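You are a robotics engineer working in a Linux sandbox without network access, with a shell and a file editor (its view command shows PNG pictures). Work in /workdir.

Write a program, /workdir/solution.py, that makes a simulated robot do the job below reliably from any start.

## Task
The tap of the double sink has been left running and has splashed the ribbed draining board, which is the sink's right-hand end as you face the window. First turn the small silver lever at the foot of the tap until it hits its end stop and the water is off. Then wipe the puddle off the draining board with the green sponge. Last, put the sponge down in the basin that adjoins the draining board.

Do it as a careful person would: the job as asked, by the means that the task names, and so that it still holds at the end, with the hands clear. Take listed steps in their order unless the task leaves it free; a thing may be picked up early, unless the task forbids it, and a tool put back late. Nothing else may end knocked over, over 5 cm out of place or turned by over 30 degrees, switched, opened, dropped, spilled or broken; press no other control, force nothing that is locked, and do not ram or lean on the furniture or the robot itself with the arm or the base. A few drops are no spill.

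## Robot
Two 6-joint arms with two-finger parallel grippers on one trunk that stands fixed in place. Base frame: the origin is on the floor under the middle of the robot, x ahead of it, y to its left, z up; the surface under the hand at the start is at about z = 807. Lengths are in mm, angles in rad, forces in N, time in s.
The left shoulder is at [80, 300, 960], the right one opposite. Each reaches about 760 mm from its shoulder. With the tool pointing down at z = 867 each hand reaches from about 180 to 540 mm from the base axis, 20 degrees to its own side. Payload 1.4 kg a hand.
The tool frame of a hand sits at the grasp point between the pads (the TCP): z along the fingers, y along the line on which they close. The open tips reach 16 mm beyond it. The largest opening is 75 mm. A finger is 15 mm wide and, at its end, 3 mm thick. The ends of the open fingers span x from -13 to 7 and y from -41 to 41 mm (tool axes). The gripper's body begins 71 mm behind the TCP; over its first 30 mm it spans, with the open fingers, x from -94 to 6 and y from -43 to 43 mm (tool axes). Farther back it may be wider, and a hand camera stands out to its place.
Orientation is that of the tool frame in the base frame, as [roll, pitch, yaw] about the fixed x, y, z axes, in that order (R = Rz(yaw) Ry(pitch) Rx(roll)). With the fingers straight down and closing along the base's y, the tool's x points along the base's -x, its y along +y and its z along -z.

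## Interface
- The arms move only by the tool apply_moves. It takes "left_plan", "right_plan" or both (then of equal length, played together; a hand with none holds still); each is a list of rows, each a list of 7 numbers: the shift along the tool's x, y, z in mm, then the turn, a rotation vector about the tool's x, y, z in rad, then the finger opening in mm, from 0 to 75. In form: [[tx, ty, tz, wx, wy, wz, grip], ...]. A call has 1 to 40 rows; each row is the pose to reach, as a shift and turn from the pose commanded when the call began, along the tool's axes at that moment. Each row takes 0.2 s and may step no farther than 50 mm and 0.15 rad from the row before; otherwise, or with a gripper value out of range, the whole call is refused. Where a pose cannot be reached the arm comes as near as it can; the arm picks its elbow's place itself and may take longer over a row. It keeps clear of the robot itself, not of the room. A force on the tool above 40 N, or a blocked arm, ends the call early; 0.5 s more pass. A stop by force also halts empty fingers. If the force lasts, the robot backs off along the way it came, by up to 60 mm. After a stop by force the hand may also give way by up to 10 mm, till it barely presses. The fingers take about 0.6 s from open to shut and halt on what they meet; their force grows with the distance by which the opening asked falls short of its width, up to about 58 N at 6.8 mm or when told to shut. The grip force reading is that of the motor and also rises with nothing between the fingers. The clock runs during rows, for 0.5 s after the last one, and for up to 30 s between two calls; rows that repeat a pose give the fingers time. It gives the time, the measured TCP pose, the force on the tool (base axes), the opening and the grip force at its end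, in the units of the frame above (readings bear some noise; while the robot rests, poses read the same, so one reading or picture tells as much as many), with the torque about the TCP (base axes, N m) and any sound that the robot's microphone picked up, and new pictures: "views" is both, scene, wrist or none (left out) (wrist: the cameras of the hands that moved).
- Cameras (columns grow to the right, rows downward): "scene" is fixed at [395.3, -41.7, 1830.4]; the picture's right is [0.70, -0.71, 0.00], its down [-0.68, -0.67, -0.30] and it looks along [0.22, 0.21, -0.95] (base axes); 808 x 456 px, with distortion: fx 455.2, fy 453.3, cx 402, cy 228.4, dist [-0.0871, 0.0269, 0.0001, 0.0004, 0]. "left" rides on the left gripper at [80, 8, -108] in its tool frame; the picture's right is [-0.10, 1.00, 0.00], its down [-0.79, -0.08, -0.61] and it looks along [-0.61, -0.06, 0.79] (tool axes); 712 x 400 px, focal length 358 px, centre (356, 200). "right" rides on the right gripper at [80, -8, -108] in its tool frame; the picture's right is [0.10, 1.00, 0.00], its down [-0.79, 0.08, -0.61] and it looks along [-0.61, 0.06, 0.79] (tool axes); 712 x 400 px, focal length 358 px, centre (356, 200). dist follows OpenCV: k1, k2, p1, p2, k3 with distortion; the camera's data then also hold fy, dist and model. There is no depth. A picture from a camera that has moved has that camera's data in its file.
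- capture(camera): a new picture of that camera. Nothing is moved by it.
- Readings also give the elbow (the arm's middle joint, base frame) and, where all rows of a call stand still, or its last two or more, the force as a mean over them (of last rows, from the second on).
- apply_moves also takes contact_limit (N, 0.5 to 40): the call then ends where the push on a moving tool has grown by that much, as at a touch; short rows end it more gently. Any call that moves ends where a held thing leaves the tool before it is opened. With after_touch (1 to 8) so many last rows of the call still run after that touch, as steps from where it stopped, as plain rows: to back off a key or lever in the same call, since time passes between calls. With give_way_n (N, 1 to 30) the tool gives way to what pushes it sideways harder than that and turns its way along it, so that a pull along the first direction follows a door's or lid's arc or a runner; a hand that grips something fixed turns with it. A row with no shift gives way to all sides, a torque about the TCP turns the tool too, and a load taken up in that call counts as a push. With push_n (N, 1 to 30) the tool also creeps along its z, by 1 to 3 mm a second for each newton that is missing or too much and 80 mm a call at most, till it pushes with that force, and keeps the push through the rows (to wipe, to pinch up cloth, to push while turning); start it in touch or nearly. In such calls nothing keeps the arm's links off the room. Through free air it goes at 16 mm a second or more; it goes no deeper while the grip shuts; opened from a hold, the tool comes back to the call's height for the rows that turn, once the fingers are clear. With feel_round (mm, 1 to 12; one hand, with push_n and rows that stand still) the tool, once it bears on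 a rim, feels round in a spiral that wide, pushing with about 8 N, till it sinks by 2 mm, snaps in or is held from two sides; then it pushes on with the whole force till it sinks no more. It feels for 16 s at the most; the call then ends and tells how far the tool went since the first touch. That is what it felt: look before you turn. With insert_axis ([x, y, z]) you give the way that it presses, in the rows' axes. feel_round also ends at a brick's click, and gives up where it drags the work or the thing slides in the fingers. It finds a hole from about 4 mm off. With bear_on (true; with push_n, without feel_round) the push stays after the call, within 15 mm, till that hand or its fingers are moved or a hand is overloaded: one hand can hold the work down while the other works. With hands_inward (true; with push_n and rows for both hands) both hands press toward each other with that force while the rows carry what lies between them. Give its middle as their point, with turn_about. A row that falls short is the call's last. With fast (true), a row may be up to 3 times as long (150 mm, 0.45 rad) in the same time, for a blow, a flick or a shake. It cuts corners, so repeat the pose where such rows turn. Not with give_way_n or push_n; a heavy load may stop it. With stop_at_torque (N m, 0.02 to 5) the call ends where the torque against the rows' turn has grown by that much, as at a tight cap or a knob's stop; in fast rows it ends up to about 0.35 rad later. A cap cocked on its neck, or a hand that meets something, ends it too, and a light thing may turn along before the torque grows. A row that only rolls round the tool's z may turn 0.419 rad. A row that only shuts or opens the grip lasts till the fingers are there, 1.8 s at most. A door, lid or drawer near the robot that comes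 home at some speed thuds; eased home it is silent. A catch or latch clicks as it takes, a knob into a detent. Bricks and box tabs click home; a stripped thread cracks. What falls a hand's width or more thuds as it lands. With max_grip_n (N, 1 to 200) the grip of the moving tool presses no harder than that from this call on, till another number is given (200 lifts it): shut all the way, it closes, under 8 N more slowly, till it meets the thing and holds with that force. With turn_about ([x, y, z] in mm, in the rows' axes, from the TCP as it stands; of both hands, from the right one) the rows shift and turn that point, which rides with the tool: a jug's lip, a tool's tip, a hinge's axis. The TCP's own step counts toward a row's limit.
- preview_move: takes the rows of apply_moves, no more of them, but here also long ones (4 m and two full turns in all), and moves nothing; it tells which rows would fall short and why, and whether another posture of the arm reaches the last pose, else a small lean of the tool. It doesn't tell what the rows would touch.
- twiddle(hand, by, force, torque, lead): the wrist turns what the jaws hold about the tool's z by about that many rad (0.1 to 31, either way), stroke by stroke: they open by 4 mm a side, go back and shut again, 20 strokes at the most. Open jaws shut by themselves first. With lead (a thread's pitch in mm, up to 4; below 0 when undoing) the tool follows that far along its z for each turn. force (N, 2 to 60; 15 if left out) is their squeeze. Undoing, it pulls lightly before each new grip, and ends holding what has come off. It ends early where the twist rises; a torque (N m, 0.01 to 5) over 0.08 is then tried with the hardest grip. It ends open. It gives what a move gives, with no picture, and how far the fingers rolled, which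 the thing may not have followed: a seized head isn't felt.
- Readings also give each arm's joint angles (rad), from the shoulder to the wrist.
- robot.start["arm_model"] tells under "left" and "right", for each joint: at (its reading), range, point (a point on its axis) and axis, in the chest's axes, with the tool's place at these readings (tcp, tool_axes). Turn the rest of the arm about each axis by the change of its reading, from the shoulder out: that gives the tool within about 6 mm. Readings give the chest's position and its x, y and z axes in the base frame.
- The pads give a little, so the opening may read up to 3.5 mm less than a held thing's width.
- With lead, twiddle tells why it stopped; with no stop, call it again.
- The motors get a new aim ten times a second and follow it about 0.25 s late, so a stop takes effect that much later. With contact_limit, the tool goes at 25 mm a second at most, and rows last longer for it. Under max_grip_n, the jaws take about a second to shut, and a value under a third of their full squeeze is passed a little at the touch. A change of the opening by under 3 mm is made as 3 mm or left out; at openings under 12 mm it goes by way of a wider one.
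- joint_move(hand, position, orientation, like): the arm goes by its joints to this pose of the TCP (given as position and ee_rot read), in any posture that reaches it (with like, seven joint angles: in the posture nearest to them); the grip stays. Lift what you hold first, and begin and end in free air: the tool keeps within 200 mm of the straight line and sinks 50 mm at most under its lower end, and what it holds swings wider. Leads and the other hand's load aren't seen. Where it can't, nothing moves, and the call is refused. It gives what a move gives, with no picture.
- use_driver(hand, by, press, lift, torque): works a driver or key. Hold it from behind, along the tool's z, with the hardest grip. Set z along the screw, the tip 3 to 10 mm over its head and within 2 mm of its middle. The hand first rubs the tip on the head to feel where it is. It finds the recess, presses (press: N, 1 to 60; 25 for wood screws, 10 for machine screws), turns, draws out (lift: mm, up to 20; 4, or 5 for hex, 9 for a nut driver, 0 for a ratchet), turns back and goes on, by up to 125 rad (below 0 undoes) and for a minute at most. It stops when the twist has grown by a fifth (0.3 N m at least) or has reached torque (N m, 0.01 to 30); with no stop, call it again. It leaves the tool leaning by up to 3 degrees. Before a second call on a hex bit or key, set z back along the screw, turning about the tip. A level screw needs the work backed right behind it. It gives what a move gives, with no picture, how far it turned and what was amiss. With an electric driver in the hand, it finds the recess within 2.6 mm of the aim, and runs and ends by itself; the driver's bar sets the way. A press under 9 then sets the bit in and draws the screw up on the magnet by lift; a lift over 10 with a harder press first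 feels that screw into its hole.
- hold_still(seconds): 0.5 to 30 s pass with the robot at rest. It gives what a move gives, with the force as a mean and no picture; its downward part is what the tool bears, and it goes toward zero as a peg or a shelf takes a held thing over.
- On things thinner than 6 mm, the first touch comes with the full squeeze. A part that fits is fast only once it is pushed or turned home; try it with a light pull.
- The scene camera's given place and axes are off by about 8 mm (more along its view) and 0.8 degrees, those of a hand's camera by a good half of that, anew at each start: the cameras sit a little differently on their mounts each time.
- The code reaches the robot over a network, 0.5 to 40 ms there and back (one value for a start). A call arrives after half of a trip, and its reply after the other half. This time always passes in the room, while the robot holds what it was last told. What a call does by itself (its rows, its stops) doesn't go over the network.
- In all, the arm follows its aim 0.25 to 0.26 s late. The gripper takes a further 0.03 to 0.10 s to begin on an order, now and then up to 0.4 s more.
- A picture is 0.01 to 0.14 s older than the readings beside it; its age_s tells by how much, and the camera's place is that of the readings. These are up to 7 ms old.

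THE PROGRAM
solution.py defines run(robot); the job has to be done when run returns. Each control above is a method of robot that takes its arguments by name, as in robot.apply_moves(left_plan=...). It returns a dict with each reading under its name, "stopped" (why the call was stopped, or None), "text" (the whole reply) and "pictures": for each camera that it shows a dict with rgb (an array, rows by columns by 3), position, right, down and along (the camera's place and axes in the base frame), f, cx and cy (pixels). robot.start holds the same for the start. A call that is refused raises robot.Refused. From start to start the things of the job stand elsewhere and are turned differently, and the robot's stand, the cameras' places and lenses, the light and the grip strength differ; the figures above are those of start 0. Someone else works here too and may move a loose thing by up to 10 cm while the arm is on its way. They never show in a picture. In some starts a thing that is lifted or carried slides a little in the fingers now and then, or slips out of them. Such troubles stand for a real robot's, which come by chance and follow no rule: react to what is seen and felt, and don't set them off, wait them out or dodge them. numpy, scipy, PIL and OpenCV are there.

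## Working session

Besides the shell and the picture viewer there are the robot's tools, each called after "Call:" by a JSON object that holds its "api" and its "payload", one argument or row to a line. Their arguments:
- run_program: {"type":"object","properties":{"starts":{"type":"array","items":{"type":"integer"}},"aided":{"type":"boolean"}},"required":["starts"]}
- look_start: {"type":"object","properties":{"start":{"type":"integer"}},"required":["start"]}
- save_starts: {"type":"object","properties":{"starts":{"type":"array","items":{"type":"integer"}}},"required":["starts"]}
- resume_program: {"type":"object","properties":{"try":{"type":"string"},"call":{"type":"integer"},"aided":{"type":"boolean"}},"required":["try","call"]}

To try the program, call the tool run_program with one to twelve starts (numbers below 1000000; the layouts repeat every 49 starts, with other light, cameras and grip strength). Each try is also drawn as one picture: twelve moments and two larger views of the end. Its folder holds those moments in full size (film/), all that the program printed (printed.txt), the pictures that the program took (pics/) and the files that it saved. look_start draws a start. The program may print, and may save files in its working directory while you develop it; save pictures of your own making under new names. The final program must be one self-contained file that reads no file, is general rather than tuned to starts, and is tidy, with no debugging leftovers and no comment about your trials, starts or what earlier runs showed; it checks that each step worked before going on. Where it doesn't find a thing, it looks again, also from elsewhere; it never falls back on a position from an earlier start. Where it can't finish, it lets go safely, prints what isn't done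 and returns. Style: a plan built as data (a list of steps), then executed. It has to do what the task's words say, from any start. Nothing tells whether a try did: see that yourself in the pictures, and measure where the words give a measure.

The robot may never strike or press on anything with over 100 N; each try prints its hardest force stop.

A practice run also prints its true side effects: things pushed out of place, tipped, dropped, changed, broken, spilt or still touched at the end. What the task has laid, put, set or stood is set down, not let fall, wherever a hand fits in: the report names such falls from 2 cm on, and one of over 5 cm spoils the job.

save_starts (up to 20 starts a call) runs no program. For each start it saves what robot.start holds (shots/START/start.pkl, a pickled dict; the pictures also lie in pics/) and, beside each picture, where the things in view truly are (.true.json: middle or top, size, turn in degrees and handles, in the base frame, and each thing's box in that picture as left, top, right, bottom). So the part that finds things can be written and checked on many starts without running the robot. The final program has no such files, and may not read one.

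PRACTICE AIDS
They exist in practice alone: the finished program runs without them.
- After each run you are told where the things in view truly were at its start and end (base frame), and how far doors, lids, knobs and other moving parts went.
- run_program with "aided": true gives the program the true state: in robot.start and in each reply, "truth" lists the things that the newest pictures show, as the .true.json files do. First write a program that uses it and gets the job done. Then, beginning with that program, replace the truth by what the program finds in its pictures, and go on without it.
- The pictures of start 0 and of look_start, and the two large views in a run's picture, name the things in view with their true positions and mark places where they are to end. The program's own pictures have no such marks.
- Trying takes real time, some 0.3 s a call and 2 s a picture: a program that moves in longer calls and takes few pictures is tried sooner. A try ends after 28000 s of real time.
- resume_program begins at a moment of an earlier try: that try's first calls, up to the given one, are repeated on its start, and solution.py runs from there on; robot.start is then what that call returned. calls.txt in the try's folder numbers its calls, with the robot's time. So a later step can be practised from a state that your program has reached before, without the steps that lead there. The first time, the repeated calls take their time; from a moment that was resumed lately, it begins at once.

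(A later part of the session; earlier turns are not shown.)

View /workdir/v/a.png

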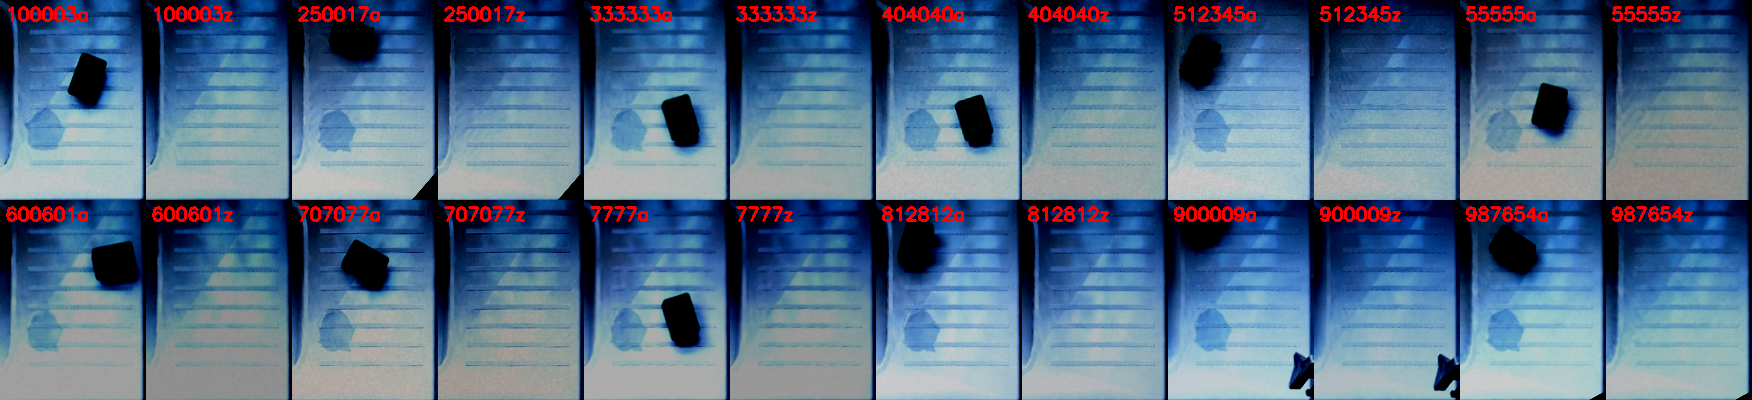

